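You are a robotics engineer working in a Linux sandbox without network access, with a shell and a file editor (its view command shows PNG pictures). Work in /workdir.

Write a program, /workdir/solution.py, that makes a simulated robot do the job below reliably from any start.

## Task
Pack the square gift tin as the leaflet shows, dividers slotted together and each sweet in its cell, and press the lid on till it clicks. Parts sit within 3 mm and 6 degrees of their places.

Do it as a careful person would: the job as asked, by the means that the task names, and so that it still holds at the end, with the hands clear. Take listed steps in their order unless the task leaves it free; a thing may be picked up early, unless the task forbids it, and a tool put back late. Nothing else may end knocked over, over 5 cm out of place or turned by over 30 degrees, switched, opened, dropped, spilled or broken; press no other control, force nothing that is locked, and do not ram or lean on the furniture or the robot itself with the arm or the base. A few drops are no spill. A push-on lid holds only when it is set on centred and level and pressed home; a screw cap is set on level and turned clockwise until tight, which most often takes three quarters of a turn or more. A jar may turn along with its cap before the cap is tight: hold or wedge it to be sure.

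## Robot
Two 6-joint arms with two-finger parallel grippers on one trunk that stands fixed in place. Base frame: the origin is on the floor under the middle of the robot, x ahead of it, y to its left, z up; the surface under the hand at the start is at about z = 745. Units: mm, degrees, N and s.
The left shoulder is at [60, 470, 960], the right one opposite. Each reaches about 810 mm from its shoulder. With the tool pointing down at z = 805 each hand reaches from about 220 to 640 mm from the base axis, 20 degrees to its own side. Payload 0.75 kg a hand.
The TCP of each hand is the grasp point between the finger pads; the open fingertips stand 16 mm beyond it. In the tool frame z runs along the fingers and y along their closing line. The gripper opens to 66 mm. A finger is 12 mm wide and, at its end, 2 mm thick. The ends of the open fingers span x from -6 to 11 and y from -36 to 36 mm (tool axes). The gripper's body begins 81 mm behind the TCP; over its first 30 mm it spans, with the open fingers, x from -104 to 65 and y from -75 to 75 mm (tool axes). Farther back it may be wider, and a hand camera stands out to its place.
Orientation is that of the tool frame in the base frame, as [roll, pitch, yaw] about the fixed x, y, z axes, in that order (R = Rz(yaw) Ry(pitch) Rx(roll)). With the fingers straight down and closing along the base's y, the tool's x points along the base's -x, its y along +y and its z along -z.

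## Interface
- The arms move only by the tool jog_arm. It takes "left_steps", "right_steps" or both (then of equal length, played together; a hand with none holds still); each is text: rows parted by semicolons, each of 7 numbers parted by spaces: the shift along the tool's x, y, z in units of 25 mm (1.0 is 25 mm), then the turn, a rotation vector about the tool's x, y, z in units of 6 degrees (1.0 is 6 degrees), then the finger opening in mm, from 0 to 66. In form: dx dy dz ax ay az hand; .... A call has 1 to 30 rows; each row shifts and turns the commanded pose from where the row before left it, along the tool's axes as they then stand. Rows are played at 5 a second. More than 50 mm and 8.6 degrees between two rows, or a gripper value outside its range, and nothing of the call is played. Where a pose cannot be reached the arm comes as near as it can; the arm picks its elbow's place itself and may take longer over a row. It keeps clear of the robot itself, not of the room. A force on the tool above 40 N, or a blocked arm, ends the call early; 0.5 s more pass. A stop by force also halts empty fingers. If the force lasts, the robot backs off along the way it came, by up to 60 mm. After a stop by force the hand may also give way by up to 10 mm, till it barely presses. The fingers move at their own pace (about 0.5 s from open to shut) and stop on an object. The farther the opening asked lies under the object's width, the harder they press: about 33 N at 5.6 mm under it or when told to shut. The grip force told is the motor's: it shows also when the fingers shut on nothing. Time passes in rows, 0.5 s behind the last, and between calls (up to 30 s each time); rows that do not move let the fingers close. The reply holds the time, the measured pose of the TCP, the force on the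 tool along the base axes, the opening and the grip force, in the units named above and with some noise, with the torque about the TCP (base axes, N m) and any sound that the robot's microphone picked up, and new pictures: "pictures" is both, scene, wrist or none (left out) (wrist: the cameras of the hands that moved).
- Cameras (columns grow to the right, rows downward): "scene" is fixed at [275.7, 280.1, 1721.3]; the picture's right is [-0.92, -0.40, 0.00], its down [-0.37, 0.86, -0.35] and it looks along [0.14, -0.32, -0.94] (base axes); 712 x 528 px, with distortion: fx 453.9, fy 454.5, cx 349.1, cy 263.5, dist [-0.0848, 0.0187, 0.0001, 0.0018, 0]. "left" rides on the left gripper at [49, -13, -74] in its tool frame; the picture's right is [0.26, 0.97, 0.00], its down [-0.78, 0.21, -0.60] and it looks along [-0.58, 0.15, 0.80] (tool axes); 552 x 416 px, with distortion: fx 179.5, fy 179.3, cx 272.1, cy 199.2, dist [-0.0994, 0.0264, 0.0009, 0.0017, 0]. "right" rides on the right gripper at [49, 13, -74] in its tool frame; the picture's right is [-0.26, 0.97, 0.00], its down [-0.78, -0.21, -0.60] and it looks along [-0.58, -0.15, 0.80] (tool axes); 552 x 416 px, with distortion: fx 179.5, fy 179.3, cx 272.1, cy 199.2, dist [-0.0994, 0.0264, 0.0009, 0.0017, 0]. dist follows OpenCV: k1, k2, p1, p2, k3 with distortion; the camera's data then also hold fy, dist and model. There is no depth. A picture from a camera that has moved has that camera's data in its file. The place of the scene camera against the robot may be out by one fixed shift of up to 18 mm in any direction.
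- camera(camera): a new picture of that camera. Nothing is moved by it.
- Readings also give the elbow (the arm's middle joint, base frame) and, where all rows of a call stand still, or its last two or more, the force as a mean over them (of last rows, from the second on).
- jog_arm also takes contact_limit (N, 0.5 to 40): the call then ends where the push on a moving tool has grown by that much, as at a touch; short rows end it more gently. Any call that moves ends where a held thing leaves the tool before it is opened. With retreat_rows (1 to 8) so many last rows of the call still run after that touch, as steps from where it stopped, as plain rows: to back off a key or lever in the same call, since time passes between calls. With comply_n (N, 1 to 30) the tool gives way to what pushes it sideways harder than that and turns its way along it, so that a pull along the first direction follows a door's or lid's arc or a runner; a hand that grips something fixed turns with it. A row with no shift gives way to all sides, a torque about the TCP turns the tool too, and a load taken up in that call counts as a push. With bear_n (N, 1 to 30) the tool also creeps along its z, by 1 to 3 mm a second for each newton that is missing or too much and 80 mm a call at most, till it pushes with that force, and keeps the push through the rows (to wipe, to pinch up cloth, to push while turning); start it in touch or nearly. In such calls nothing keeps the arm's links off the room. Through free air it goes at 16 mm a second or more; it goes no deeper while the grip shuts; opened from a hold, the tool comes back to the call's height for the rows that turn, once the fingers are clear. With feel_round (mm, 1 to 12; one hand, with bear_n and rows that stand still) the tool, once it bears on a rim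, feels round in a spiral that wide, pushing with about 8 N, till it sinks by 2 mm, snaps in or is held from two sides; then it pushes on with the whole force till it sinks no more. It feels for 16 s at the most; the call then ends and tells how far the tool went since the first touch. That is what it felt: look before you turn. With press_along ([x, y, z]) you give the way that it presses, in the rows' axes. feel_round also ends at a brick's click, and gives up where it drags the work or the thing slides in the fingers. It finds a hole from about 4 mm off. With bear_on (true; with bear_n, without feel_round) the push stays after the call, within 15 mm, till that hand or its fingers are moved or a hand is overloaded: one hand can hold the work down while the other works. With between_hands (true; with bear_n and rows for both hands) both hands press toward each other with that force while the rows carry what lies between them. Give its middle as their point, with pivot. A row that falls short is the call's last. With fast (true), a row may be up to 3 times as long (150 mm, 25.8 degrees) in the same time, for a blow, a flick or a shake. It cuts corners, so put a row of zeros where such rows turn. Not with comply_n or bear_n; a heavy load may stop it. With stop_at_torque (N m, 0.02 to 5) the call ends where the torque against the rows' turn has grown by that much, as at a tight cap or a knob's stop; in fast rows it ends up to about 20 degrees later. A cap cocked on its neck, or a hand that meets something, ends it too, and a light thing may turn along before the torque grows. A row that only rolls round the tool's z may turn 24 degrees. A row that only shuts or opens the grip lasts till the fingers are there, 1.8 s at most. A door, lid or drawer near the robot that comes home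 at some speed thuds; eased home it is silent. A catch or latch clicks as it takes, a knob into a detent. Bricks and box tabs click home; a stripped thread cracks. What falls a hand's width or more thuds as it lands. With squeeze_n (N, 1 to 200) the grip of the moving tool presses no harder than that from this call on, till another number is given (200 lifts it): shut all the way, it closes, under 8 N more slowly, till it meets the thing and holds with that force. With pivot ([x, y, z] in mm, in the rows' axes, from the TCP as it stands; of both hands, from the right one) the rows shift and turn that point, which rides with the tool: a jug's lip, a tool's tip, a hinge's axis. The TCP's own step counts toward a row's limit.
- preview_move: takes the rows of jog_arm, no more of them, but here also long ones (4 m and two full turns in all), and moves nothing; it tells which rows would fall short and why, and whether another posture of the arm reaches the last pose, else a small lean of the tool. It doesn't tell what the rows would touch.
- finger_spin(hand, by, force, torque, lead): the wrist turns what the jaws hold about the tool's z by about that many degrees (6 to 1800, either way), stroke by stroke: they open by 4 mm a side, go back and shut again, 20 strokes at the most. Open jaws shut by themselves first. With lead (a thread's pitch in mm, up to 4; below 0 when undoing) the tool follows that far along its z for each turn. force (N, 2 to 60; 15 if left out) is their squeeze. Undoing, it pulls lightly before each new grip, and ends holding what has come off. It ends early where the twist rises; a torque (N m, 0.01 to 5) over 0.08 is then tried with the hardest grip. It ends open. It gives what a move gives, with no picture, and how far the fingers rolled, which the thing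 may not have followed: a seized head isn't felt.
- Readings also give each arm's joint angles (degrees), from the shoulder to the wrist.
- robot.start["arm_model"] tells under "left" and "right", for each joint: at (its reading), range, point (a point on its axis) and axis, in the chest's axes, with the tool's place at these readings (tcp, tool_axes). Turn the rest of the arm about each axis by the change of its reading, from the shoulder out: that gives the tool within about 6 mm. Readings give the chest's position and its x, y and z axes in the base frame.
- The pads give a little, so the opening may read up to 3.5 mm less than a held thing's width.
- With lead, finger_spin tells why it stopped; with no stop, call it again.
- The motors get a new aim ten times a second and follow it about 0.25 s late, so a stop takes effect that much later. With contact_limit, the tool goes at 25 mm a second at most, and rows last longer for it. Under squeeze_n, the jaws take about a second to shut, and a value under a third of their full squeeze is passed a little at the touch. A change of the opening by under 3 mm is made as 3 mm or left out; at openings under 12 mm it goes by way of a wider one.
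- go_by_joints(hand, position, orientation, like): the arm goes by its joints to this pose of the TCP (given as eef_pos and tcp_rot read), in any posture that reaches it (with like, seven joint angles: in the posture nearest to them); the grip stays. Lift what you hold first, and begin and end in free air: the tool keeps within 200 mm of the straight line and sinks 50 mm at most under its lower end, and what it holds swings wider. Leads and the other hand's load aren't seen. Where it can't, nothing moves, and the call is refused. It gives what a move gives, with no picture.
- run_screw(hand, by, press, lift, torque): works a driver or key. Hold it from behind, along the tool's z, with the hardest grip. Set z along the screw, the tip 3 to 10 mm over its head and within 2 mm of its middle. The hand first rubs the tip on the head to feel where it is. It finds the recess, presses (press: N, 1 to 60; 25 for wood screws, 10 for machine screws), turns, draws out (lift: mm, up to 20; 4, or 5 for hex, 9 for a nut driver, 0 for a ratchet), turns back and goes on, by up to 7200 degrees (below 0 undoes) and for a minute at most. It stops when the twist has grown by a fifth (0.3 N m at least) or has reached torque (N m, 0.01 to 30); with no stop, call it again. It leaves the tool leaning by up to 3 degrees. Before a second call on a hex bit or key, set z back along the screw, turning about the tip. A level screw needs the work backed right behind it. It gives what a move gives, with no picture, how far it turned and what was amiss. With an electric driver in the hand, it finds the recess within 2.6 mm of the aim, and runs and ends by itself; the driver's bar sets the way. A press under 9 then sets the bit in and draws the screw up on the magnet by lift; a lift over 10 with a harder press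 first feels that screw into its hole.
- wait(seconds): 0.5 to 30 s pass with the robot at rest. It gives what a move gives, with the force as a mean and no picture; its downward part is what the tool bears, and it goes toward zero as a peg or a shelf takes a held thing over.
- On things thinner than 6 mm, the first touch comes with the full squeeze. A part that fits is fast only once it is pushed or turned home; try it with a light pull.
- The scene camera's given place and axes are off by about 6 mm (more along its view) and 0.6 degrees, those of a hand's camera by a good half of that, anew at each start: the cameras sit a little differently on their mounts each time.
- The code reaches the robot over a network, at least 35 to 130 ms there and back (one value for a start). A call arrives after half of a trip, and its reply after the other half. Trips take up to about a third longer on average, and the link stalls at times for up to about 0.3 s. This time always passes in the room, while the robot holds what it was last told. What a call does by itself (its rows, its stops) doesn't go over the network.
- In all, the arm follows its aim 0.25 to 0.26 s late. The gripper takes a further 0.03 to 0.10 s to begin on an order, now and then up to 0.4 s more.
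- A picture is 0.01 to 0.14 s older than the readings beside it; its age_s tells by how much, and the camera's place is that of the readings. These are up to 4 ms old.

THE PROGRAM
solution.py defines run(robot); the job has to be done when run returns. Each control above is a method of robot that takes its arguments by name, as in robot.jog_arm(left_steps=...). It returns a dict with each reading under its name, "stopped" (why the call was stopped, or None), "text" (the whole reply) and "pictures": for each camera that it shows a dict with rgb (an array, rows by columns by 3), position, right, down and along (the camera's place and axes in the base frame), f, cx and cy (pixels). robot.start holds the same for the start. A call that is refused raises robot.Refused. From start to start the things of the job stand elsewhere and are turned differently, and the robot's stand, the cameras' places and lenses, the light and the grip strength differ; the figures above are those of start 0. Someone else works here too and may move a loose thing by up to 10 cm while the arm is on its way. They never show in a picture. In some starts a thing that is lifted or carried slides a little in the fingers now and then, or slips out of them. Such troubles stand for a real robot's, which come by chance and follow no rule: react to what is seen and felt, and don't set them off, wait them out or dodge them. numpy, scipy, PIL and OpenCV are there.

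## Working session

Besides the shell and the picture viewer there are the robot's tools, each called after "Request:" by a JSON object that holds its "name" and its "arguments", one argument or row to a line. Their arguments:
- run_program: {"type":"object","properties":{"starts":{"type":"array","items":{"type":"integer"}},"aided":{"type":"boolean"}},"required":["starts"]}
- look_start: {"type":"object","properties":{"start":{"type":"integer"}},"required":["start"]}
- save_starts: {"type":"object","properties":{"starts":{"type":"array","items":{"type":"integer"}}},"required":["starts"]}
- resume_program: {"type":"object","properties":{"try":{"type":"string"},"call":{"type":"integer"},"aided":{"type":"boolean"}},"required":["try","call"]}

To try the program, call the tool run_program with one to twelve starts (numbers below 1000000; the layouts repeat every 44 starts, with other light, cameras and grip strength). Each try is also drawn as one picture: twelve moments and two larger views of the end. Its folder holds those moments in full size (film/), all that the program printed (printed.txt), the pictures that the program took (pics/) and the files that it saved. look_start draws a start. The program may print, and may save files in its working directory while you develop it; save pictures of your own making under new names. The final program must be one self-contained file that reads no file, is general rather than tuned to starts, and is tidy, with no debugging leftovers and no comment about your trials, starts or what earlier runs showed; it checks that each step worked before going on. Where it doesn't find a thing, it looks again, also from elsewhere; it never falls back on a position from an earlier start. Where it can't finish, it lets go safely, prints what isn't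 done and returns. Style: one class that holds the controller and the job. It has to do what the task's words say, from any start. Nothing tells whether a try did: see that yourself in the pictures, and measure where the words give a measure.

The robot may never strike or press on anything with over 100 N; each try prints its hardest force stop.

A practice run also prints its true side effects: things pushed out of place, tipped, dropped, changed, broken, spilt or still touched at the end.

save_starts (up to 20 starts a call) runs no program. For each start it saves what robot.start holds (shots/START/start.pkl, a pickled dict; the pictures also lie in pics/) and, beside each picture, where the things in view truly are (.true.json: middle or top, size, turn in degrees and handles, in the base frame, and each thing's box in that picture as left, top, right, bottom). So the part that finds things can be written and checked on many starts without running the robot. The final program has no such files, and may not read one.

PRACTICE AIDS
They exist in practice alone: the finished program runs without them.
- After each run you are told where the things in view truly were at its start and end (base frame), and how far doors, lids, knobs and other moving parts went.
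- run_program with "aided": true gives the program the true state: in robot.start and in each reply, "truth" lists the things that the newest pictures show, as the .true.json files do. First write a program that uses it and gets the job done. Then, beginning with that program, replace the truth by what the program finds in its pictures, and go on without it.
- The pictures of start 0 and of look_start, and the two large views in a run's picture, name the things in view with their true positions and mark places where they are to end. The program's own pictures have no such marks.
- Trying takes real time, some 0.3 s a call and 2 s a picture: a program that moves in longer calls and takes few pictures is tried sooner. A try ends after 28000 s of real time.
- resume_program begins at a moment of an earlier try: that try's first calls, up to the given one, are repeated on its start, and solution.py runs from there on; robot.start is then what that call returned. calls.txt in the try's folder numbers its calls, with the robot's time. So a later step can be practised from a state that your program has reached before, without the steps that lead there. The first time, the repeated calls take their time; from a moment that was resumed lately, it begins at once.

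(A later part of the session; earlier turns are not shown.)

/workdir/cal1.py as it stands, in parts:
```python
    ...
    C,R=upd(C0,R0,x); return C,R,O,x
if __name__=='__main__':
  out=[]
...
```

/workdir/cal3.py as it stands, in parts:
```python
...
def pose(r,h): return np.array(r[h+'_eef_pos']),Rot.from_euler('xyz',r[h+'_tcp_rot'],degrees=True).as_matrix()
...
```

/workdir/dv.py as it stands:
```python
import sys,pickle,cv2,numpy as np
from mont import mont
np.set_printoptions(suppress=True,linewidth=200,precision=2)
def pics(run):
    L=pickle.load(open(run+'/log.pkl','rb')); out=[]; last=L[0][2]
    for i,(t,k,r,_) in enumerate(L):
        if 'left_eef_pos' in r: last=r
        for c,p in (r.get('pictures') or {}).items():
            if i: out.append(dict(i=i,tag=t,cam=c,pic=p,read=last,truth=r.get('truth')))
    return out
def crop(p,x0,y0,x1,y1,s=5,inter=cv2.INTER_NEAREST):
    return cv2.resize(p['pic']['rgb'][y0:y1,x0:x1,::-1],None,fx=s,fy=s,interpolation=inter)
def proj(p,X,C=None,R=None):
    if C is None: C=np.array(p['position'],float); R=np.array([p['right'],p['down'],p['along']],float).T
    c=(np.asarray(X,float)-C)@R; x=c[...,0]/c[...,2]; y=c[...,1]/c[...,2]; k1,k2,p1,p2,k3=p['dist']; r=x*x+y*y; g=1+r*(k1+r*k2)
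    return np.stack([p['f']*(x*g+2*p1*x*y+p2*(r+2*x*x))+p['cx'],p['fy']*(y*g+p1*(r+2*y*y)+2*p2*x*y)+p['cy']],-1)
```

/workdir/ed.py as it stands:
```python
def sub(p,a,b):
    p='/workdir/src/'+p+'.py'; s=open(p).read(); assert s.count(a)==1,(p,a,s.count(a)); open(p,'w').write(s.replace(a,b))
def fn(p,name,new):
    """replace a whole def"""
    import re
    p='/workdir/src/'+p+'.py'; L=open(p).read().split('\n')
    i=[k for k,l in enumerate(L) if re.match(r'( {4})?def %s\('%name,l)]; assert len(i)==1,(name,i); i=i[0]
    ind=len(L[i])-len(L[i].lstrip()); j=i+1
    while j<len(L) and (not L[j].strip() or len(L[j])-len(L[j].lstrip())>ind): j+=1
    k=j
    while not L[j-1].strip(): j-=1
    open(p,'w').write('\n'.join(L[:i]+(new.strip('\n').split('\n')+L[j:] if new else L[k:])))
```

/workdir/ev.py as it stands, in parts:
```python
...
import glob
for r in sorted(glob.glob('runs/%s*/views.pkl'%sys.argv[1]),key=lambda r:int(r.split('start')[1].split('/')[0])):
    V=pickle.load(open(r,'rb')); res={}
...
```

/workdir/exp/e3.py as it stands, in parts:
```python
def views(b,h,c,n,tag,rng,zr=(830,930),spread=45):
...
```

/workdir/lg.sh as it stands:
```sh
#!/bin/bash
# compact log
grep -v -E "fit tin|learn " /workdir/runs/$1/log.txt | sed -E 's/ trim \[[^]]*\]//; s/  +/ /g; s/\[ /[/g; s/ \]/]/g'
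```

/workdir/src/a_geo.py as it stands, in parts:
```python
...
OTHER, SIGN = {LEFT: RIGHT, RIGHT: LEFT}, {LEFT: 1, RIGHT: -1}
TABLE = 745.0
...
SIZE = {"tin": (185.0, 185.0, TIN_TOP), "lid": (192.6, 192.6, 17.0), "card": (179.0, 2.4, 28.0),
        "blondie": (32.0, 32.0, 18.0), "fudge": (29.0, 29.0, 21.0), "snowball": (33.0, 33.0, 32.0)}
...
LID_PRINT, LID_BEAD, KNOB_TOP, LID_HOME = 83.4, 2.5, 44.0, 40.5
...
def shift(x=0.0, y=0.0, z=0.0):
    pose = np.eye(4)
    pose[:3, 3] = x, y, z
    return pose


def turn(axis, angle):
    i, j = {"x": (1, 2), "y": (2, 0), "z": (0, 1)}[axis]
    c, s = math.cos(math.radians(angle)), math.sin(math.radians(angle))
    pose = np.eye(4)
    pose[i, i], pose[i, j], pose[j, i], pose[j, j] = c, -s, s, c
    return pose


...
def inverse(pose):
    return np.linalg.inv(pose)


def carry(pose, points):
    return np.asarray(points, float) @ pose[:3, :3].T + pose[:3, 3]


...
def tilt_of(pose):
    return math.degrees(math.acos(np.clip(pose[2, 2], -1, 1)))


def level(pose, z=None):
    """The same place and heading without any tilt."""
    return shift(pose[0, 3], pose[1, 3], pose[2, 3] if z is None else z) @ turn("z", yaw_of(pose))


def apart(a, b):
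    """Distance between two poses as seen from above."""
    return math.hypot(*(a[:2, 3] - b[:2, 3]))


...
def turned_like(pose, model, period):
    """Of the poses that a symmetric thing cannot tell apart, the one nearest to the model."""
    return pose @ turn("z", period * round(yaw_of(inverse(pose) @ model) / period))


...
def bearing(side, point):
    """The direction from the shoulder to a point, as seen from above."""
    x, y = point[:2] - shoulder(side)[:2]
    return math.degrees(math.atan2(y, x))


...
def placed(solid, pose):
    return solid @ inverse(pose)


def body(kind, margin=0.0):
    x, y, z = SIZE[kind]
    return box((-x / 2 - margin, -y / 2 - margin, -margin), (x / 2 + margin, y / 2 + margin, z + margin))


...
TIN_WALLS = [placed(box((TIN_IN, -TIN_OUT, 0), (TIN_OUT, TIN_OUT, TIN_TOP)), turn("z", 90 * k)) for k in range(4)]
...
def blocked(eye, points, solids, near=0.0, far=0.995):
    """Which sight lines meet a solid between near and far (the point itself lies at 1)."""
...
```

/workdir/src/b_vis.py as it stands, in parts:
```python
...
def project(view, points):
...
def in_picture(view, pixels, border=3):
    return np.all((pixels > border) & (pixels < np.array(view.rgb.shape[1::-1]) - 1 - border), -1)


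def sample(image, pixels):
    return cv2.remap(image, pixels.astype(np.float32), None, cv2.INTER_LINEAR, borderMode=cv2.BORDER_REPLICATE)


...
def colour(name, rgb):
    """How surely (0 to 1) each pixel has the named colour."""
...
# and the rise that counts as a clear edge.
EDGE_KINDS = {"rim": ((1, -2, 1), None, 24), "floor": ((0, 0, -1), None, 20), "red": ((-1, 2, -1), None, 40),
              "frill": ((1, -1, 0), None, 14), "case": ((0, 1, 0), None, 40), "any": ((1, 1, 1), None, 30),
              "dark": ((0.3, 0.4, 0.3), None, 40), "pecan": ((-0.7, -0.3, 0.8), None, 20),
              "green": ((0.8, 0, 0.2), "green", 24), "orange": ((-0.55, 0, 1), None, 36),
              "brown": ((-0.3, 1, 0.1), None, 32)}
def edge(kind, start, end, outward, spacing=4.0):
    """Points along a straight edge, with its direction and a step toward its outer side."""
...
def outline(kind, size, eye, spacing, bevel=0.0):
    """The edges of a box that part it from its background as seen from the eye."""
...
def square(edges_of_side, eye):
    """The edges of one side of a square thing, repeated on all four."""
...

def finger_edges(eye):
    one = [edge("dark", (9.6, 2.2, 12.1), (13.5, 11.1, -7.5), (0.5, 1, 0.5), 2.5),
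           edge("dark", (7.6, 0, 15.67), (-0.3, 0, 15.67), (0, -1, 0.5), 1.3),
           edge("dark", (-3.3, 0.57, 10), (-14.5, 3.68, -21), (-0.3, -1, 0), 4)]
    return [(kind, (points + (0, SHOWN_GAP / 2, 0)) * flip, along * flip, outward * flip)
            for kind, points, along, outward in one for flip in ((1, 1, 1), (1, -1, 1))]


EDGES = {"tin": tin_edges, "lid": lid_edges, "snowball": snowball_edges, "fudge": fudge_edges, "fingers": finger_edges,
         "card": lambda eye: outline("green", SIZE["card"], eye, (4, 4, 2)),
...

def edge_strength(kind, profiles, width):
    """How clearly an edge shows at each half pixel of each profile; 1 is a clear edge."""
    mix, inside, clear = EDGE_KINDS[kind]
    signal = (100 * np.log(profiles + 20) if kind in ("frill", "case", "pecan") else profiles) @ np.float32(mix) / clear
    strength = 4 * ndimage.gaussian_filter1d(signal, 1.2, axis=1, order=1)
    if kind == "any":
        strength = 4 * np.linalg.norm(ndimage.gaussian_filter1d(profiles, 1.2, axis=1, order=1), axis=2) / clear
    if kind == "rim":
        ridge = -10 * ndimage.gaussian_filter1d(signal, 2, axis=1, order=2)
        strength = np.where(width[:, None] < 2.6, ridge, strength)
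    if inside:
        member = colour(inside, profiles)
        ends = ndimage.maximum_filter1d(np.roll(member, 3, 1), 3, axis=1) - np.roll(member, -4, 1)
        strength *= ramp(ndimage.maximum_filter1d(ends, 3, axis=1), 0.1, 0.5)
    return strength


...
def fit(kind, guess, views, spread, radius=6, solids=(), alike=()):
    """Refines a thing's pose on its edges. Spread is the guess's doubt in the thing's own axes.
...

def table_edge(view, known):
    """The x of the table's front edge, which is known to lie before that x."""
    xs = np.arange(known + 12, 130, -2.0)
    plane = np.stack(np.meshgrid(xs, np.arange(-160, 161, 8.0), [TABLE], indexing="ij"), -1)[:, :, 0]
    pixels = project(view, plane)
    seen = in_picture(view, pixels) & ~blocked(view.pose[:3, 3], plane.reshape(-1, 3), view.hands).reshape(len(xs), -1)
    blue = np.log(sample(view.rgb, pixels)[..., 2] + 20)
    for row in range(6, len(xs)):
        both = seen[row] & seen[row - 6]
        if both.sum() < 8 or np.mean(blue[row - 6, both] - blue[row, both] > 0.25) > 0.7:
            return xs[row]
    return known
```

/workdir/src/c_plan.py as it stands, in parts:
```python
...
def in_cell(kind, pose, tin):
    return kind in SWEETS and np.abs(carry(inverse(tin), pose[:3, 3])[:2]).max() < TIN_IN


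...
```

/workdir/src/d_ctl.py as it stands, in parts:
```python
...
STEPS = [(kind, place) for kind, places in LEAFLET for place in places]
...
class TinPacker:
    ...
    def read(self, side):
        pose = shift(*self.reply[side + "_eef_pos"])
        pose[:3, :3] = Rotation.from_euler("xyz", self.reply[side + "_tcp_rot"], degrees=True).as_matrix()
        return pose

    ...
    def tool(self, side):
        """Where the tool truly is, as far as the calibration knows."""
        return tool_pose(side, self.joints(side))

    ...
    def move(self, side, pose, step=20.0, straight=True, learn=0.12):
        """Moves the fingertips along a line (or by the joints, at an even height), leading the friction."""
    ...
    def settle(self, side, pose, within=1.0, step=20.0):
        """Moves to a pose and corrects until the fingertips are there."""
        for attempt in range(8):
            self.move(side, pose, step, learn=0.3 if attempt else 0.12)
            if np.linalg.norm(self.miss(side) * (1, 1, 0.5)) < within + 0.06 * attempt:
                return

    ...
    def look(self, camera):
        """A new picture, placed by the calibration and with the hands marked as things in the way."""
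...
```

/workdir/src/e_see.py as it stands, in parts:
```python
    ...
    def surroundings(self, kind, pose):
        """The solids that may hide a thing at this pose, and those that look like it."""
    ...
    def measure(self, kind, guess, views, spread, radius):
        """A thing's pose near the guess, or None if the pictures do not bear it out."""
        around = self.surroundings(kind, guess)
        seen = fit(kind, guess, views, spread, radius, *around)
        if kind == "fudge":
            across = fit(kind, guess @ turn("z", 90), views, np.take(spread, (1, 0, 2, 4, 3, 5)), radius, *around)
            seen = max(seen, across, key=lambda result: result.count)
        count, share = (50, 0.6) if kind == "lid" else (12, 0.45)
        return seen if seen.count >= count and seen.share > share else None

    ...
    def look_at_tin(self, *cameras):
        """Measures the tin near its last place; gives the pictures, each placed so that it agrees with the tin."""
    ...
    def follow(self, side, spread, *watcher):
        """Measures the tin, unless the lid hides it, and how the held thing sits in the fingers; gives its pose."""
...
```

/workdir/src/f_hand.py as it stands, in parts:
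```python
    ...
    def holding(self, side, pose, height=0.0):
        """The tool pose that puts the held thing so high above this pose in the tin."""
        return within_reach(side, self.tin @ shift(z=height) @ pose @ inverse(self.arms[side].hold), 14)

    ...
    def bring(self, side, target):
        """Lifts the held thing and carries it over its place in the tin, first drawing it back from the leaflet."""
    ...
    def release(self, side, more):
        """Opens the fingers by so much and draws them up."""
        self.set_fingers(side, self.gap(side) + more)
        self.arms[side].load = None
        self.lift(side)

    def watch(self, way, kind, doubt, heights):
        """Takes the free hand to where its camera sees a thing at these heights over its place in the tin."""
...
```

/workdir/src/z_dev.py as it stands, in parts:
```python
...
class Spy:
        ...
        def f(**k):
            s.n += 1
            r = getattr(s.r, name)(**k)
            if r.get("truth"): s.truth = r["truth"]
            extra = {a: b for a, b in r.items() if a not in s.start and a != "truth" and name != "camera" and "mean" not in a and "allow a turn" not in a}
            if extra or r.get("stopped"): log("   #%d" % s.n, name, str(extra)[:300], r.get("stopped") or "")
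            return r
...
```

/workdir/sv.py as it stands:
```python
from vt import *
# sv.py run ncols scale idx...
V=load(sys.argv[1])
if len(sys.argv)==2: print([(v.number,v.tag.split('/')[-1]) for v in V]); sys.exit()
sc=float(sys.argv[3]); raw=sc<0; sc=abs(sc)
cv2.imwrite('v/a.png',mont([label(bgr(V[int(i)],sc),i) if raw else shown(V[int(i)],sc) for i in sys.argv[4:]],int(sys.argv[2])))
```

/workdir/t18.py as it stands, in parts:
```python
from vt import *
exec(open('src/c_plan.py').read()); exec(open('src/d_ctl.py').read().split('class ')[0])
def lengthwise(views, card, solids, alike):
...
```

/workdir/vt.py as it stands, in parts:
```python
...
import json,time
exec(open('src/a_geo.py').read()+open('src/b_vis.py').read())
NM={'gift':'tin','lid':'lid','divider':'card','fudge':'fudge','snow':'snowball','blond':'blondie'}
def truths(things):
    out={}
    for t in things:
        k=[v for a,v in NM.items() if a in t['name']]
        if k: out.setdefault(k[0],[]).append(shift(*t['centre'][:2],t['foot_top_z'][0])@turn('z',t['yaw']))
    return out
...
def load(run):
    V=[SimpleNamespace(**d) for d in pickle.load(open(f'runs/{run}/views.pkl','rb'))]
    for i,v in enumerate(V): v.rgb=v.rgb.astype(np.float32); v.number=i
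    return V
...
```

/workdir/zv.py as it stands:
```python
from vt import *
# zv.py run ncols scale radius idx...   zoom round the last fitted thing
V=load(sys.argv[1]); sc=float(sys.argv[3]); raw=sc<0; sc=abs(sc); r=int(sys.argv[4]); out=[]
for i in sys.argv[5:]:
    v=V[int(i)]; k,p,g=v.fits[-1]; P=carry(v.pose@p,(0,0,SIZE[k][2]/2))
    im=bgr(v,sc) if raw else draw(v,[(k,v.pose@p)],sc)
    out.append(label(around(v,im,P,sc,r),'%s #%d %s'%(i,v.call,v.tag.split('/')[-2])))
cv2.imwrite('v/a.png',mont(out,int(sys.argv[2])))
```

```bash
cd /workdir && python - <<'E'
from ed import *
sub('b_vis','''def table_edge(''','''def lengthwise(views, card, alike):
    """How far along its x axis a divider's green lies from where this pose has it."""
    world = carry(card, [(x, 0, 26.5) for x in range(-129, 130)])
    green, shifts = np.zeros(len(world)), np.arange(-40, 41)
    for view in views:
        eye, pixels = view.pose[:3, 3], project(view, world)
        seen = in_picture(view, pixels) & ~blocked(eye, world, view.hands) & ~blocked(eye, world, alike, 0, 9)
        green += seen * (colour("green", sample(view.rgb, pixels[None])[0]) - 0.4)
    return shifts[np.argmax(np.convolve(green, np.ones(179), "valid") - 0.1 * np.abs(shifts))]


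def table_edge(''')
sub('e_see','''        around = self.surroundings(kind, guess)
        seen = fit(kind, guess, views, spread, radius, *around)
        if kind == "fudge":
            across = fit(kind, guess @ turn("z", 90), views, np.take(spread, (1, 0, 2, 4, 3, 5)), radius, *around)
''','''        solids, alike = self.surroundings(kind, guess)
        seen = fit(kind, guess, views, spread, radius, solids, alike)
        if kind == "card" and spread[0] > 3:
            along = lengthwise(views, seen.pose, alike)
            if abs(along) > 6:
                seen = fit(kind, seen.pose @ shift(along), views, spread, radius, solids, alike)
        if kind == "fudge":
            across = fit(kind, guess @ turn("z", 90), views, np.take(spread, (1, 0, 2, 4, 3, 5)), radius, solids, alike)
''')
E
./lg.sh 020_start7 | sed -n "/SNAP.*lid/,\$p" | cut -c1-150 | head -52; ./lg.sh 020_start7 | grep "OFFSET lid";  for s in 2 4 10; do ./lg.sh 020_start$s | grep "OFFSET lid"; done
```

```text
SNAP 547 ('lid', array([0. , 0. , 40.5])) t 969
 PICK left lid [599. 319.] [0. 0.] cost 2.0 lean 4 roll 0 0 yaw -80 turn -90
 #548 move r [360. -430. 1000.] miss [-1.1 0.2 -0.7] F [0.4, -0.6, -0.3] gap 48.5
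 #549 fingers l (48,) {} 47.7 0.0
 #550 move l [600. 319. 845.] miss [-0.2 -1. -1.] F [0.5, 0.3, -0.6] gap 47.7
 #551 move l [600. 319. 823.8] miss [0.5 0.2 0.1] F [3.3, -0.4, -0.5] gap 47.7
 fit lid [156] at [600.8 320.7 742.3] 9.6 d [1.5 1.1 -1.4 -0.1 0.2 -0.] n 188 0.90
 #553 fingers l (43.0,) {} 42.8 0.1
 #554 move l [601.3 320.4 793.3] miss [-1.1 -0.9 -0.5] F [0.8, 0.1, -0.5] gap 42.8
 fit lid [157] at [600.6 320.7 742.1] 9.6 d [-0.2 -0. -0.2 -0.2 0.2 -0.] n 158 0.87
 #556 move l [601.1 320.3 769.2] miss [-0.3 -0.3 -0.6] F [-3.0, 0.3, -0.3] gap 42.8
 #557 fingers l (0,) {} 26.6 23.9
 #558 fingers r (0,) {} 0.0 18.8
 #560 move r [478.1 -208.4 857.4] miss [-1.8 -1.2 -0.5] F [-3.3, -2.2, -0.7] gap 0.0
 #562 move l [601.9 319.8 841.5] miss [-0.4 0.3 -2.4] F [-3.0, 1.3, -2.2] gap 26.6
 #563 move l [491.6 320.2 839.2] miss [0.4 -0.4 -1.7] F [-0.4, -0.3, -1.8] gap 26.6
 #564 move l [340.9 -1.8 841.4] miss [-0.6 -0.4 -2.2] F [1.8, -3.0, -1.2] gap 26.6
 fit lid [159, 160] at [339.4 -1.6 812.] -87.5 d [0.2 -0. -0.7 -0.3 0.1 0.] n 302 0.74
 follow lid in tin [-0.51 0.63 67.11] [-0.16 0.22 179.78] tip [0.54 0.72 27.24]
 #567 move l [340.8 -1.6 833.6] miss [-0.8 1.2 -1.2] F [-2.6, 4.1, -2.1] gap 26.6
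 fit lid [161, 162] at [339.2 0.6 805.1] -87.2 d [-0.3 0. -0.2 0.1 -0.3 -0.1] n 260 0.63
 follow lid in tin [1.68 0.69 60.17] [0.15 -0.04 -179.96] tip [1.02 0.76 27.41]
 #570 move l [340.9 -2.1 829.8] miss [-0.1 0.1 -1.2] F [0.8, -1.0, -1.2] gap 26.6
 #571 move l [340.8 -2. 810.8] miss [0.7 -2.4 7.4] F [-1.3, 0.5, 5.0] gap 26.8
 fit lid [163, 164] at [340.6 -1.1 791.5] -87.7 d [-2.6 -0.2 0.7 -0.6 4. 0.1] n 273 0.68
 follow lid in tin [-0.07 -0.63 46.55] [-0.18 3.4 179.62] tip [1.76 0.65 26.92]
 OFFSET lid [0. 0. 40.5] [0.07 0.63 6.05 -0.17 3.4 -0.37]
TROUBLE the lid does not go over the rim
 #575 move l [341.5 -4.4 841.8] miss [-0.7 1.2 -0.1] F [-0.8, 0.9, -1.6] gap 26.8
 #576 move l [360. 430. 1000.] miss [0.1 0.6 1.9] F [-0.6, -0.6, -1.1] gap 26.8
 #578 move r [330.8 -16.2 984.6] miss [0.4 0.2 -1.1] F [0.4, 1.1, -1.0] gap 0.0
SNAP 579 ('lid', array([0. , 0. , 40.5])) t 1029
 #579 fingers r (0,) {} 0.0 19.1
 #581 move r [478. -209. 857.4] miss [0.8 -1.2 -2.2] F [3.1, 0.6, -0.7] gap 0.0
 #583 move l [340.6 -3. 841.9] miss [-2.2 1.5 -2.4] F [-0.2, 1.6, -1.6] gap 26.8
 fit lid [167, 168] at [337.6 0.4 812.7] -87.3 d [0. -0. -0. -0. 0.1 0.1] n 296 0.73
 follow lid in tin [1.74 2.14 67.63] [0.03 0.4 -179.99] tip [1.7 0.66 26.93]
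 #586 move l [340.6 -2.9 833.4] miss [-0.4 -0.8 0.3] F [-0.1, -1.3, -1.7] gap 26.8
 fit lid [169, 170] at [339.4 -2.3 806.9] -87.5 d [0.2 -0.1 0.1 0.1 0.1 -0.1] n 297 0.73
 follow lid in tin [-1.03 0.42 61.91] [0.31 0.06 179.76] tip [1.46 0.77 26.82]
 #589 move l [340.7 -2.7 829.3] miss [-1.1 2.3 -0.9] F [-1.7, 3.0, -1.1] gap 26.8
 #590 move l [340.7 -2.7 829.3] miss [-0. 1.2 0.1] F [-2.3, 3.4, -0.8] gap 26.8
 #591 move l [340.7 -2.7 829.3] miss [0.6 -0. 0.4] F [-1.4, 1.3, -1.3] gap 26.8
 #592 move l [340.6 -2.7 810.3] miss [1. -3.2 7.8] F [0.2, -0.8, 4.7] gap 26.8
 fit lid [171, 172] at [340.4 -1.9 791.6] -87.5 d [-2.8 -0.4 0.3 -0.5 4. -0.] n 279 0.69
 follow lid in tin [-0.7 -0.62 46.54] [-0.11 3.31 179.75] tip [2.46 0.9 26.81]
 OFFSET lid [0. 0. 40.5] [0.7 0.62 6.04 -0.1 3.31 -0.25]
TROUBLE the lid does not go over the rim
 #596 move l [341.6 -5.9 841.6] miss [0.7 -0.7 0.1] F [2.5, -3.6, -1.7] gap 26.4
 #597 move l [360. 430. 1000.] miss [0.1 -1.2 1.1] F [2.0, 0.3, -0.1] gap 26.4
 #599 move r [330.5 -16.4 984.6] miss [1.3 0.1 -2.3] F [0.6, -1.2, -2.5] gap 0.0
SNAP 600 ('lid', array([0. , 0. , 40.5])) t 1072
 OFFSET lid [0. 0. 40.5] [0.07 0.63 6.05 -0.17 3.4 -0.37]
 OFFSET lid [0. 0. 40.5] [0.7 0.62 6.04 -0.1 3.31 -0.25]
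 OFFSET lid [0. 0. 40.5] [1.07 0.53 5.93 -0.11 3.28 -0.28]
 OFFSET lid [0. 0. 40.5] [0.59 0.84 6.11 -0.14 3.58 -0.47]
 OFFSET lid [0. 0. 40.5] [0.12 0.7 5.98 -0.06 3.56 -0.38]
 OFFSET lid [0. 0. 40.5] [1.68 0.79 5.58 -0.04 3.49 -0.65]
 OFFSET lid [0. 0. 40.5] [1.13 0.11 5.82 -0.11 3.4 -0.49]
 OFFSET lid [0. 0. 40.5] [0.98 -0.11 0.25 0.1 0.22 -0.06]
 OFFSET lid [0. 0. 40.5] [0.34 0.46 1.67 -0.27 0.15 0.41]
 OFFSET lid [0. 0. 40.5] [0.4 0.69 0.77 -0.07 0.01 0.2]
```

```bash
cd /workdir && python - <<'E'
from vt import *
for run in ('020_start7','020_start2','020_start4','020_start10'):
  V=load(run); n=0
  for v in V:
    if any(f[0]=='tin' for f in v.fits): tin=v.pose@[f for f in v.fits if f[0]=='tin'][-1][1]
    if 'follow' in v.tag and v.fits and v.fits[-1][0]=='lid' and v.side=='right' and n<9:
        T=truths(v.truth); n+=1
        if 'tin' in T and 'lid' in T: print(run,v.number,'true',(T['lid'][0]-T['tin'][0])[:3,3],[t['tilt'] for t in v.truth if 'lid' in t['name']],'est',(v.pose@v.fits[-1][1]-tin)[:3,3].round(1))
E
python sv.py 020_start7 2 1.3 161 162 163 164
```

```text
020_start7 160 true [ 0. -4. 68.] [0] est [-0.4 -0.6 67.1]
020_start7 162 true [ 0. -2. 60.] [0] est [-0.6  1.6 60.2]
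020_start7 164 true [ 1. -5. 40.] [4] est [ 0.7 -0.1 46.5]
020_start7 168 true [-2. -2. 66.] [1] est [-2.1  1.5 67.6]
020_start7 170 true [ 0. -4. 61.] [1] est [-0.2 -1.1 61.9]
020_start7 172 true [ 1. -5. 40.] [4] est [ 0.8 -0.7 46.5]
020_start7 176 true [-1. -5. 62.] [0] est [-1.6 -2.8 61.9]
020_start7 178 true [ 0. -3. 62.] [1] est [ 0.1 -0.3 62.2]
020_start7 180 true [ 1. -5. 40.] [4] est [ 0.7 -1.1 46.4]
020_start2 170 true [ 2. -4. 62.] [2] est [ 1.3 -5.  64.7]
020_start2 172 true [ 1. -1. 64.] [0] est [ 0.4 -0.8 63.1]
020_start2 174 true [ 1.  0. 42.] [0] est [ 0.1 -1.  40.7]
020_start4 187 true [ 0. -2. 69.] [0] est [-0.3 -2.  69.7]
020_start4 189 true [ 1. -2. 62.] [0] est [ 1.2 -1.  61.5]
020_start4 191 true [ 1. -1. 42.] [0] est [ 0.4 -0.3 42.2]
020_start10 183 true [-2.  1. 71.] [0] est [-1.8  1.  70.6]
020_start10 185 true [ 0.  0. 66.] [0] est [-0.1  0.3 64.9]
020_start10 187 true [ 0. -1. 42.] [0] est [ 0.7 -0.4 41.3]
```

View /workdir/v/a.png

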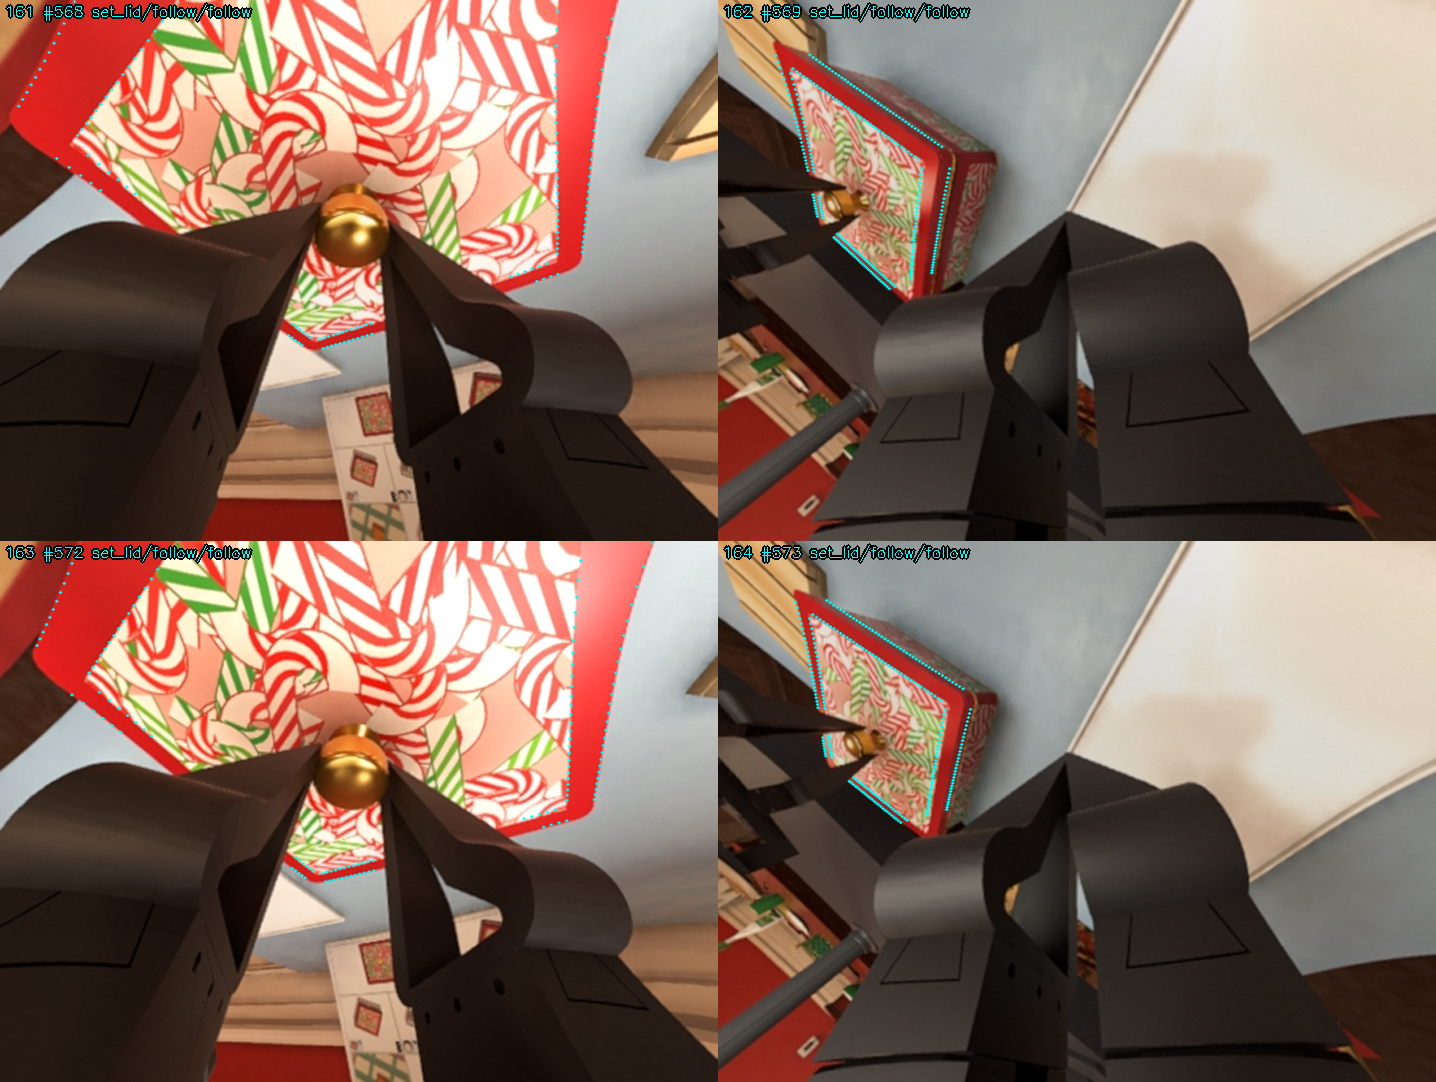

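```bash
cd /workdir && grep -E "learn" runs/020_start7/log.txt | sed -E 's/  +/ /g' | cut -c1-120 | awk 'NR%3==0'; python - <<'E'
from vt import *
for run in ('020_start7',):
  V=load(run); n=0; s={'left':'','right':''}
  for v in V[19:166]:
    F=[f for f in v.fits if f[0]=='tin']; T=truths(v.truth)
    if F and 'tin' in T and v.side:
        r=F[-1][1]; mount=inverse(V[[x.number for x in V if x.side==v.side and 'confirm' in x.tag][-1]].tool)@V[[x.number for x in V if x.side==v.side and 'confirm' in x.tag][-1]].pose
        e=(v.tool@mount@r-T['tin'][0])[:3,3]
        if v.number%3==0 or v.number>150: s[v.side]+=' %d:(%.0f %.0f)'%(v.number,*e[:2])
  print(s)
E
```

```text
 learn right True stay 0 +4.7 [-0.01 -0.13 0.6 -1.96 -0.66 5.03] [ 0.25 -0.48 1.23 -0. -0.09 0.11]
 learn right True stay 0 +5.7 [-0. -0.22 0.69 -1.9 -0.68 5.07] [ 0.16 -0.23 1.29 0.23 -0. 0.16]
 learn left True stay 0 +6.5 [-1.88 0.31 -0.31 3.64 -0.56 0.33] [ 2.52 1.63 2.77 0.31 -0.16 -0.07]
 learn left True stay 0 +5.9 [-1.62 0.83 -1.02 3.5 -0.8 1.14] [1.8 1.45 2.79 0.19 0.23 0.05]
 learn right True stay 1 +2.9 [ 0.28 -0.11 0.55 -1.84 -0.77 5.16] [ 0.19 -0.33 1.6 0.22 -0.03 0.15]
 learn left True stay 1 +17.3 [-1.56 0.94 -1.16 3.48 -0.76 1.22] [1.62 1.43 2.7 0.19 0.3 0.04]
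 learn left True stay 1 +17.7 [-1.53 0.82 -0.99 3.5 -0.83 1.26] [1.84 1.26 3.31 0.24 0.21 0.04]
{'left': ' 27:(1 -1) 36:(3 -6) 39:(2 -1) 45:(3 -0) 51:(3 -0) 54:(2 -3) 60:(3 -3) 66:(2 -0) 69:(3 -0) 75:(2 -1) 81:(3 -1) 84:(3 -1) 90:(3 -0) 111:(2 -0)', 'right': ' 21:(2 -2) 24:(2 -1) 33:(2 0) 42:(2 -0) 57:(2 -3) 72:(2 -0) 87:(3 -0) 96:(2 -1) 99:(2 -1) 105:(2 -1) 114:(3 -1) 120:(2 -1) 126:(2 -1) 129:(3 -1) 132:(3 -2) 138:(2 -2) 144:(2 -2) 147:(2 -2) 152:(2 -2) 153:(2 -1) 154:(2 -1) 155:(3 -1) 158:(3 -3) 165:(3 -1)'}
```

```bash
cd /workdir && cat > /tmp/e.py <<'E'
from ed import *
fn('f_hand','set_lid','''    def lay_lid(self, way):
        """Lays the lid over the rim, sliding it toward any side that stays up; gives the tool's pose there."""
        side, watcher, target, spread = way.side, OTHER[way.side], way.stop @ way.put, (3, 3, 4, 3, 3, 3)
        self.watch(way, "lid", spread, (30,))
        self.look_at_tin(watcher)
        self.tin_lost = True
        self.bring(side, target)
        self.follow(side, spread)
        self.settle(side, self.holding(side, target, 21), 2)
        lid = self.follow(side, spread)
        seen = self.measure("lid", lid, [self.look(watcher)], (3, 3, 0.5, 0.2, 0.2, 1), 14)
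        if seen:    # both cameras see the lid, which tells how far they disagree about the tin
            self.tin = level(lid @ inverse(seen.pose) @ self.tin, TABLE)
        seat = self.holding(side, target)
        self.settle(side, shift(z=17) @ seat, 0.8)
        for _ in range(4):
            self.move(side, shift(z=-2) @ seat, 3, learn=0)
            lid = self.follow(side, spread)
            if tilt_of(lid) < 1.6 and lid[2, 3] < TABLE + LID_HOME + 5:
                return seat
            seat = shift(*np.clip(-70 * lid[:2, 2], -3.5, 3.5)) @ seat
        raise RuntimeError("the lid does not go over the rim")

    def set_lid(self, way):
        """Sets the lid on centred and level, and presses harder and harder until it clicks."""
        side, self.heard = way.side, ""
        seat = self.lay_lid(way)
        inward = turn("z", bearing(side, seat[:3, 3]))
        for depth in (18, 26, 34, 44, 54):
            self.move(side, shift(*carry(inward, (-0.35 * depth, 0, -depth))) @ seat, 3, learn=0)
            if "snap" in self.heard or "click" in self.heard:
                self.move(side, self.tool(side), learn=0)
                self.release(side, 20)
                return
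        raise RuntimeError("the lid does not click")
''')
E
PYTHONPATH=. python /tmp/e.py; ./lg.sh 020_start8 | sed -n "/SNAP.*blondie/,\$p" | grep -v -E "^ #[0-9]+ move|fit blondie.* n [0-9] " | cut -c1-150 | head -60 | tail -42
```

```text
 #282 fingers r (0,) {} 31.5 3.9
 fit blondie [99] at [339.3 -7.7 814.8] 93.0 d [-0.3 -0.3 1.3 -0.1 0.3 0.] n 36 0.88
 follow blondie in tin [0.78 0.13 70.46] [-0.01 0.41 0.1] tip [0.64 0.33 7.]
 fit blondie [100] at [339.3 -7.1 786.7] 93.2 d [0.2 0. -0.8 -0.1 0.4 0.2] n 39 0.95
 follow blondie in tin [1.73 0.33 42.47] [-0.24 0.34 0.23] tip [0.42 0.3 7.78]
 #291 fingers r (36.5,) {} 36.5 0.0
 fit blondie [101] at [339.2 -7.8 748.] -177.2 d [0.4 -1. -0.2 0. -0. -0.2] n 55 0.83
 OFFSET blondie [0. 0. 4.] [0.84 0.28 -0.38 0.07 -0.04 -0.18]
SNAP 293 ('blondie', array([0., 0., 22.])) t 574
 PICK right blondie [392. -279.] [0. 0.] cost 1.2 lean 0 roll 0 0 yaw 0 turn 0
 #294 fingers r (48,) {} 48.5 0.2
 fit blondie [102] at [391.4 -280.2 747.9] -0.3 d [-0.1 -1. -0.9 0. -0. -0.4] n 65 0.98
 #298 fingers r (48.0,) {} 48.5 0.0
 fit blondie [103] at [391.3 -280.6 747.] -0.7 d [-0.1 -0.3 -0.9 0. -0. -0.4] n 66 1.00
 #302 fingers r (0,) {} 31.5 3.3
 fit blondie [104] at [337.1 -8.4 814.] 93.3 d [0.5 -0.4 0.3 -0.3 -1.6 0.3] n 26 0.84
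 follow blondie in tin [0.41 2.41 69.68] [0.13 -1.35 0.3] tip [-0.08 0.34 9.37]
 fit blondie [105] at [339.7 -9. 786.8] 93.0 d [0.2 -0. -0.4 0.2 -0.2 0.] n 20 0.91
 follow blondie in tin [0.22 -0.24 42.52] [0.32 -0.41 -0.01] tip [-0.23 0.37 9.76]
 #313 fingers r (36.5,) {} 36.5 0.0
 fit blondie [106] at [339.1 1.6 766.3] 92.2 d [10.9 -0.2 0.1 -0. 0. -0.8] n 22 0.61
 OFFSET blondie [0. 0. 22.] [10.23 0.14 -0.06 0.05 0.01 -0.77]
 PICK right blondie [339. 2.] [0. 0.] cost 1.7 lean 4 roll 0 0 yaw 92 turn 0
 #316 fingers r (48,) {} 47.5 0.0
 fit blondie [107] at [338.7 1.4 766.3] 91.8 d [-0.2 0.4 -0. -0. -0. -0.4] n 23 0.66
 #321 fingers r (38.0,) {} 37.5 0.2
 fit blondie [108] at [338.8 0.8 766.3] 92.5 d [-0.6 -0.1 0. -0. -0. 0.6] n 22 0.59
 #325 fingers r (0,) {} 31.4 4.5
 fit blondie [109] at [339.7 -10.8 814.] 91.9 d [-2.3 -0. -1.6 1.1 -0.7 -0.9] n 13 0.37
TROUBLE the blondie does not show in the fingers
SNAP 329 ('blondie', array([0., 0., 22.])) t 630
 fit blondie [110] at [339.3 -10.6 813.3] 92.0 d [-2.3 -0. -1.6 1.2 -0.6 -0.9] n 13 0.37
TROUBLE the blondie does not show in the fingers
SNAP 332 ('blondie', array([0., 0., 22.])) t 633
 fit blondie [111] at [339.7 -10.5 813.5] 92.0 d [-2.2 -0. -1.6 1.1 -0.7 -0.9] n 13 0.37
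TROUBLE the blondie does not show in the fingers
SNAP 335 ('blondie', array([0., 0., 22.])) t 636
 fit blondie [112] at [339.5 -10.5 813.6] 91.9 d [-2.2 -0. -1.7 1.2 -0.7 -0.9] n 13 0.37
TROUBLE the blondie does not show in the fingers
SNAP 338 ('blondie', array([0., 0., 22.])) t 639
 fit blondie [113] at [339.9 -11. 813.] 91.7 d [-2.5 -0.1 -1.6 1.2 -0.7 -1.2] n 14 0.39
TROUBLE the blondie does not show in the fingers
```

```bash
cd /workdir && python zv.py 020_start8 3 3 70 101 105 106 107 108 109; cp v/a.png v/b.png; python zv.py 020_start8 3 -3 70 106 108 109; python -c "
import cv2,numpy as np
cv2.imwrite('v/a.png',np.vstack([cv2.imread('v/b.png'),cv2.imread('v/a.png')]))"
```

```text
(no output)
```

View /workdir/v/a.png

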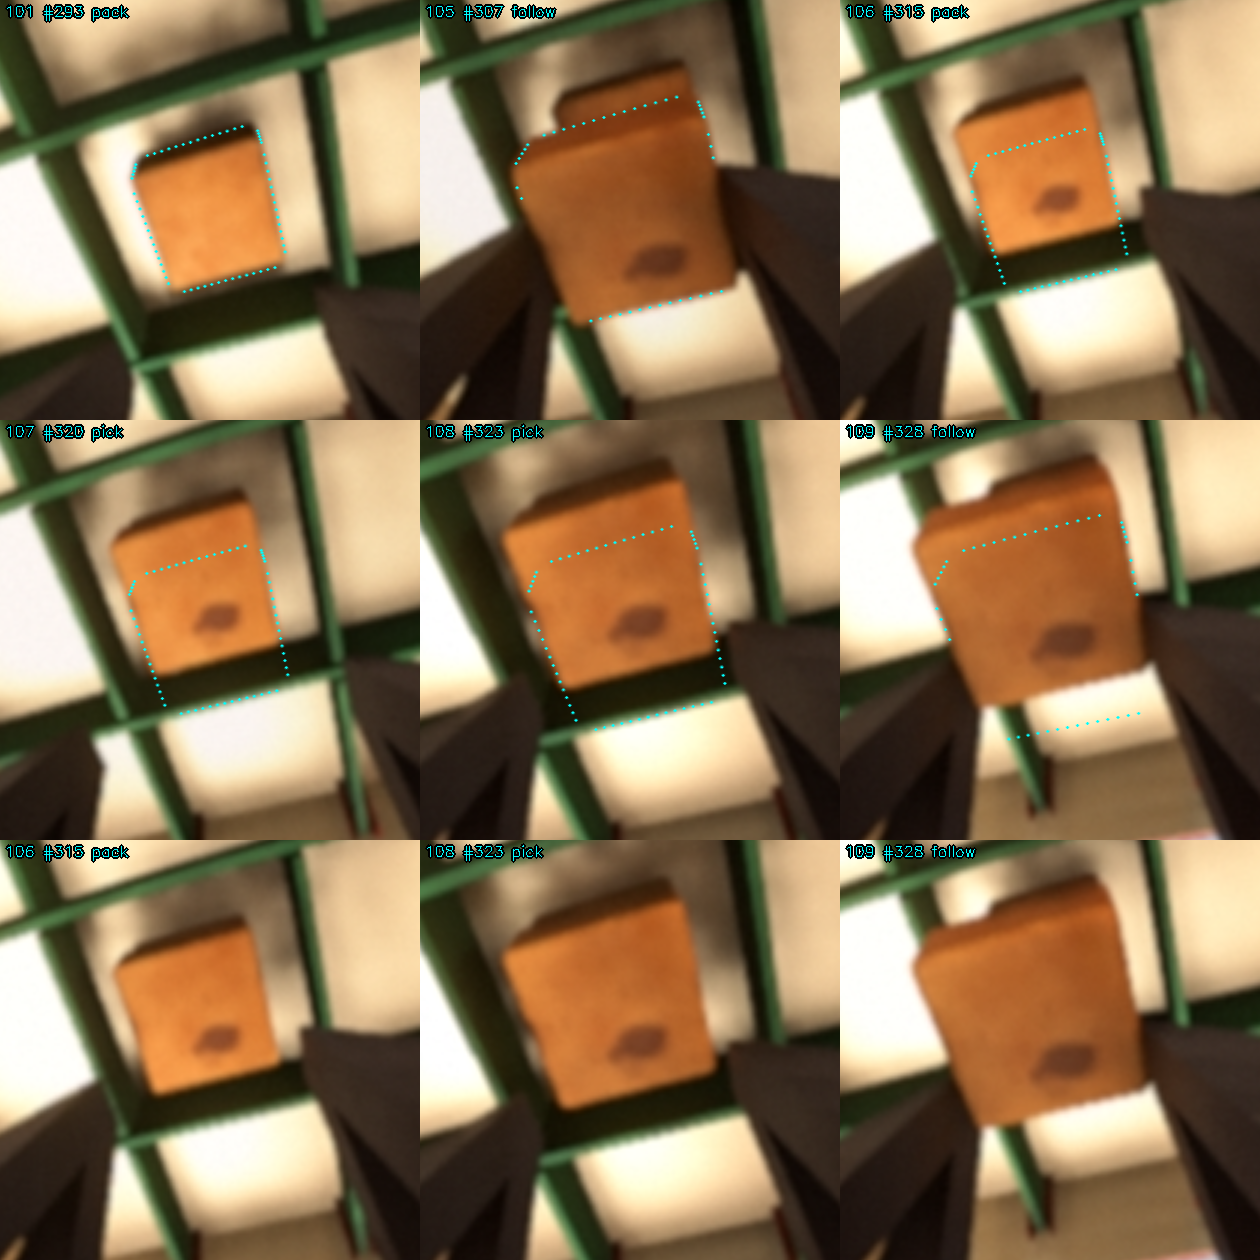

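```bash
cd /workdir && cat > t19.py <<'E'
from vt import *
import glob
exec(open('src/c_plan.py').read()); exec(open('src/d_ctl.py').read().split('class ')[0])
src=open('src/b_vis.py').read()
def variant(kinds,logs):
    g={}; exec(open('src/a_geo.py').read()+re.sub(r'if kind in \("frill"[^)]*\)','if kind in '+str(("frill","case","pecan")+logs),src),g)
    g['EDGE_KINDS'].update(kinds); return g['fit']
import re
def cases(kind,pats):
  out=[]
  for pat in pats:
   for r in sorted(glob.glob('runs/%s*/views.pkl'%pat)):
    run=r.split('/')[1]; tin=None; M=None
    for v in load(run):
        T=truths(v.truth or []); tn=[f for f in v.fits if f[0]=='tin']
        if tn:
            tin=v.pose@tn[-1][1]
            if 'tin' in T: M=tin@inverse(turned_like(T['tin'][0],tin,90))
        F=[f for f in v.fits if f[0]==kind]
        if not F or 'stock' in v.tag or 'around' in v.tag or 'into' in v.tag or kind not in T or M is None: continue
        p=v.pose@F[0][1]; t=min([M@x for x in T[kind]],key=lambda x:np.linalg.norm((x-p)[:3,3]))
        if apart(t,p)>14: continue
        tag=v.tag.split('/')[-2]+('_cell' if in_cell(kind,p,tin) else '')
        sol=[placed(w,tin) for w in TIN_WALLS]+[placed(body('card',1.5),tin@pl) for _,pl in STEPS[:4]]
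        al=[placed(body(kind,1.5),M@x) for x in T[kind] if in_cell(kind,M@x,tin) and np.linalg.norm((M@x-t)[:3,3])>5]
        g=v.pose@F[0][2]; g[:2,3]=t[:2,3] if 'cell' in tag else p[:2,3]
        v.rgb=v.rgb.astype(np.uint8); out.append((run,v,tag,g,sol,al))
  return out
def test(kind,C,vs):
  for kinds,l in vs:
    F=variant(kinds,l); E={}; rng=np.random.default_rng(0)
    for run,v,tag,g,sol,al in C:
        w=SimpleNamespace(**{**vars(v),'rgb':v.rgb.astype(np.float32)})
        g2=g@shift(*rng.normal(size=2)*((3,.5) if 'follow' in tag else (3,3)))
        r=max([F(kind,g2@turn('z',a),[w],(3,1,2.5,1.5,3,3) if 'follow' in tag else (3,3,.3,.3,.3,4),14,sol,al) for a in ((0,90) if kind=='fudge' else (0,))],key=lambda r:r.count)
        e=inverse(level(v.tool))[:3,:3]@(r.pose-g)[:3,3]; E.setdefault(tag,[]).append([*e[:2],r.share])
        if np.hypot(*e[:2])>2.5 or r.share<.5: print('      ',run,v.number,tag,e[:2].round(1),round(r.share,2))
    print(kinds,l)
    for k,e in E.items(): e=np.array(e); print('  ',k,len(e),'mean',e.mean(0).round(2),'sd',e.std(0)[:2].round(2),'min share %.2f'%e[:,2].min())
if __name__=='__main__':
    C=cases('blondie',['019','020'])
    test('blondie',C,[({},()),({'orange':((-1,.4,.6),None,24)},('orange',)),({'orange':((-1,.5,.65),None,30)},()),({'orange':((-1,.6,.55),None,24)},('orange',))])
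E
python t19.py
```

```text
       019_start11 104 pack_cell [-7.4  0.8] 0.47
       020_start4 104 follow_cell [-2.6  0.4] 0.58
       020_start4 105 pack_cell [-7.   0.1] 0.57
       020_start8 106 pack_cell [-12.3  -0.2] 0.62
       020_start8 107 pick_cell [-11.9  -0.5] 0.67
       020_start8 108 pick_cell [-11.4  -0.6] 0.59
{} ()
   pick 28 mean [ 0.1  -0.03  0.97] sd [0.1  0.03] min share 0.79
   follow_cell 41 mean [-0.61  0.1   0.88] sd [0.7 0.4] min share 0.58
   pack_cell 17 mean [-2.11  0.07  0.83] sd [3.36 0.45] min share 0.47
   pick_cell 8 mean [-3.15  0.04  0.85] sd [4.95 0.39] min share 0.59
       019_start11 104 pack_cell [-5.   1.7] 0.68
       020_start2 100 pack_cell [-2.5  0.6] 0.74
       020_start4 105 pack_cell [-2.4  0.5] 0.61
       020_start8 101 pack_cell [-2.7  0. ] 0.82
       020_start8 106 pack_cell [-2.6 -0.7] 0.77
{'orange': ((-1, 0.4, 0.6), None, 24)} ('orange',)
   pick 28 mean [-0.22  0.09  0.84] sd [0.16 0.1 ] min share 0.50
   follow_cell 41 mean [-0.68  0.17  0.82] sd [1.   0.59] min share 0.55
   pack_cell 17 mean [-1.71  0.15  0.8 ] sd [1.08 0.83] min share 0.61
   pick_cell 8 mean [-1.29 -0.25  0.86] sd [0.78 0.39] min share 0.69
       020_start4 105 pack_cell [-6.5  0. ] 0.76
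       020_start8 101 pack_cell [-5.1 -0.1] 0.67
{'orange': ((-1, 0.5, 0.65), None, 30)} ()
   pick 28 mean [ 0.04 -0.04  0.97] sd [0.13 0.05] min share 0.79
   follow_cell 41 mean [-0.62  0.1   0.98] sd [0.59 0.39] min share 0.90
   pack_cell 17 mean [-1.09 -0.02  0.89] sd [1.8  0.27] min share 0.67
   pick_cell 8 mean [0.   0.11 1.  ] sd [0.66 0.46] min share 0.97
       019_start11 104 pack_cell [-5.1  1.8] 0.66
       020_start10 107 follow_cell [ 5.  -0.2] 0.78
       020_start2 100 pack_cell [-2.6  0.9] 0.79
       020_start4 100 pack_cell [ 6.8 -0.1] 0.52
       020_start4 105 pack_cell [-2.5  0.7] 0.68
       020_start8 101 pack_cell [-2.6 -0.1] 0.74
       020_start8 106 pack_cell [-2.7 -0.7] 0.77
{'orange': ((-1, 0.6, 0.55), None, 24)} ('orange',)
   pick 28 mean [-0.16  0.06  0.88] sd [0.15 0.08] min share 0.50
   follow_cell 41 mean [-0.45  0.17  0.82] sd [1.36 0.59] min share 0.50
   pack_cell 17 mean [-1.25  0.18  0.79] sd [2.29 0.9 ] min share 0.52
   pick_cell 8 mean [-1.41 -0.3   0.84] sd [0.8 0.4] min share 0.67
```

```bash
cd /workdir && python - <<'E'
from ed import *
sub('b_vis','''def finger_edges(eye):''','''def blondie_edges(eye):
    """Its outline, and the top edges of the sides that face the eye, as these may lie in deep shade."""
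    top = edge("orange", (15.3, -13.5, 17.6), (15.3, 13.5, 17.6), (1, 0, 0), 2.5)
    return outline("orange", SIZE["blondie"], eye, (2, 2, 2.5), 1.5) + square(lambda eye: [top] * int(eye[0] > 24), eye)


def finger_edges(eye):''')
s=open('src/b_vis.py').read(); a=s.index('EDGES = {'); b=s.index('def edge_strength')
open('src/b_vis.py','w').write(s[:a]+'''EDGES = {"tin": tin_edges, "lid": lid_edges, "card": lambda eye: outline("green", SIZE["card"], eye, (4, 4, 2)),
         "snowball": snowball_edges, "fudge": fudge_edges, "blondie": blondie_edges, "fingers": finger_edges}


'''+s[b:])
sub('b_vis','"orange": ((-0.55, 0, 1), None, 36)','"orange": ((-1, 0.5, 0.65), None, 30)')
E
python - <<'E'
from t19 import *
test('blondie',cases('blondie',['019','020']),[({},())])
test('fudge',cases('fudge',['019_start1/','020']),[({},())])
test('snowball',cases('snowball',['019','020']),[({},())])
E
```

```text
       020_start4 105 pack_cell [-6.5  0. ] 0.76
{} ()
   pick 28 mean [ 0.04 -0.04  0.83] sd [0.13 0.05] min share 0.68
   follow_cell 41 mean [-0.67  0.1   0.83] sd [0.58 0.4 ] min share 0.65
   pack_cell 17 mean [-0.73 -0.03  0.85] sd [1.52 0.28] min share 0.56
   pick_cell 8 mean [0.   0.11 1.  ] sd [0.66 0.46] min share 0.97
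{} ()
   pick 32 mean [ 0.15 -0.04  0.89] sd [0.12 0.05] min share 0.63
   follow_cell 50 mean [-0.72 -0.13  0.89] sd [0.53 1.05] min share 0.65
   pack_cell 25 mean [-0.44 -0.12  0.89] sd [0.47 0.51] min share 0.69
   pick_cell 18 mean [ 0.11 -0.21  0.85] sd [0.68 0.68] min share 0.61
       020_start10 165 follow_cell [-2.3  1.2] 0.89
       020_start2 147 follow_cell [-2.6  1.7] 0.83
       020_start2 148 follow_cell [-1.8  1.8] 0.79
       020_start4 161 follow_cell [-4.5 -0.3] 0.78
       020_start4 162 follow_cell [-5.1 -0.3] 0.81
{} ()
   pick 42 mean [-0.04  0.    0.81] sd [0.18 0.03] min share 0.51
   follow_cell 48 mean [-0.78  0.18  0.84] sd [1.33 0.5 ] min share 0.69
   pack_cell 24 mean [-0.3   0.03  0.74] sd [0.37 0.41] min share 0.55
   pick_cell 8 mean [ 0.1  -0.07  0.73] sd [0.26 0.65] min share 0.60
```

```bash
cd /workdir && ./lg.sh 020_start4 | grep -A12 "fit snowball \[160\]" | grep -v move| cut -c1-140;  python zv.py 020_start4 3 3 65 105 161 162
```

```text
 fit snowball [160] at [355.8 46.3 748.9] -28.2 d [-0.1 -0.2 0.1 0. -0. -0.] n 39 0.68
 #538 fingers l (0,) {} 32.2 3.8
 fit snowball [161] at [476.2 52.5 820.2] 1.8 d [-0.3 -0.2 2. 0.2 -2.5 -0.] n 36 0.78
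 follow snowball in tin [64.6 2.2 74.67] [0.28 -2.67 -0.29] tip [0.78 0.18 8.7]
 fit snowball [162] at [472.3 50.2 789.3] 2.0 d [1. 0.2 -0.4 0.4 -2.4 -0.] n 36 0.77
 follow snowball in tin [60.7 0.38 44.03] [0.33 -2.32 -0.] tip [0.16 0.03 9.08]
```

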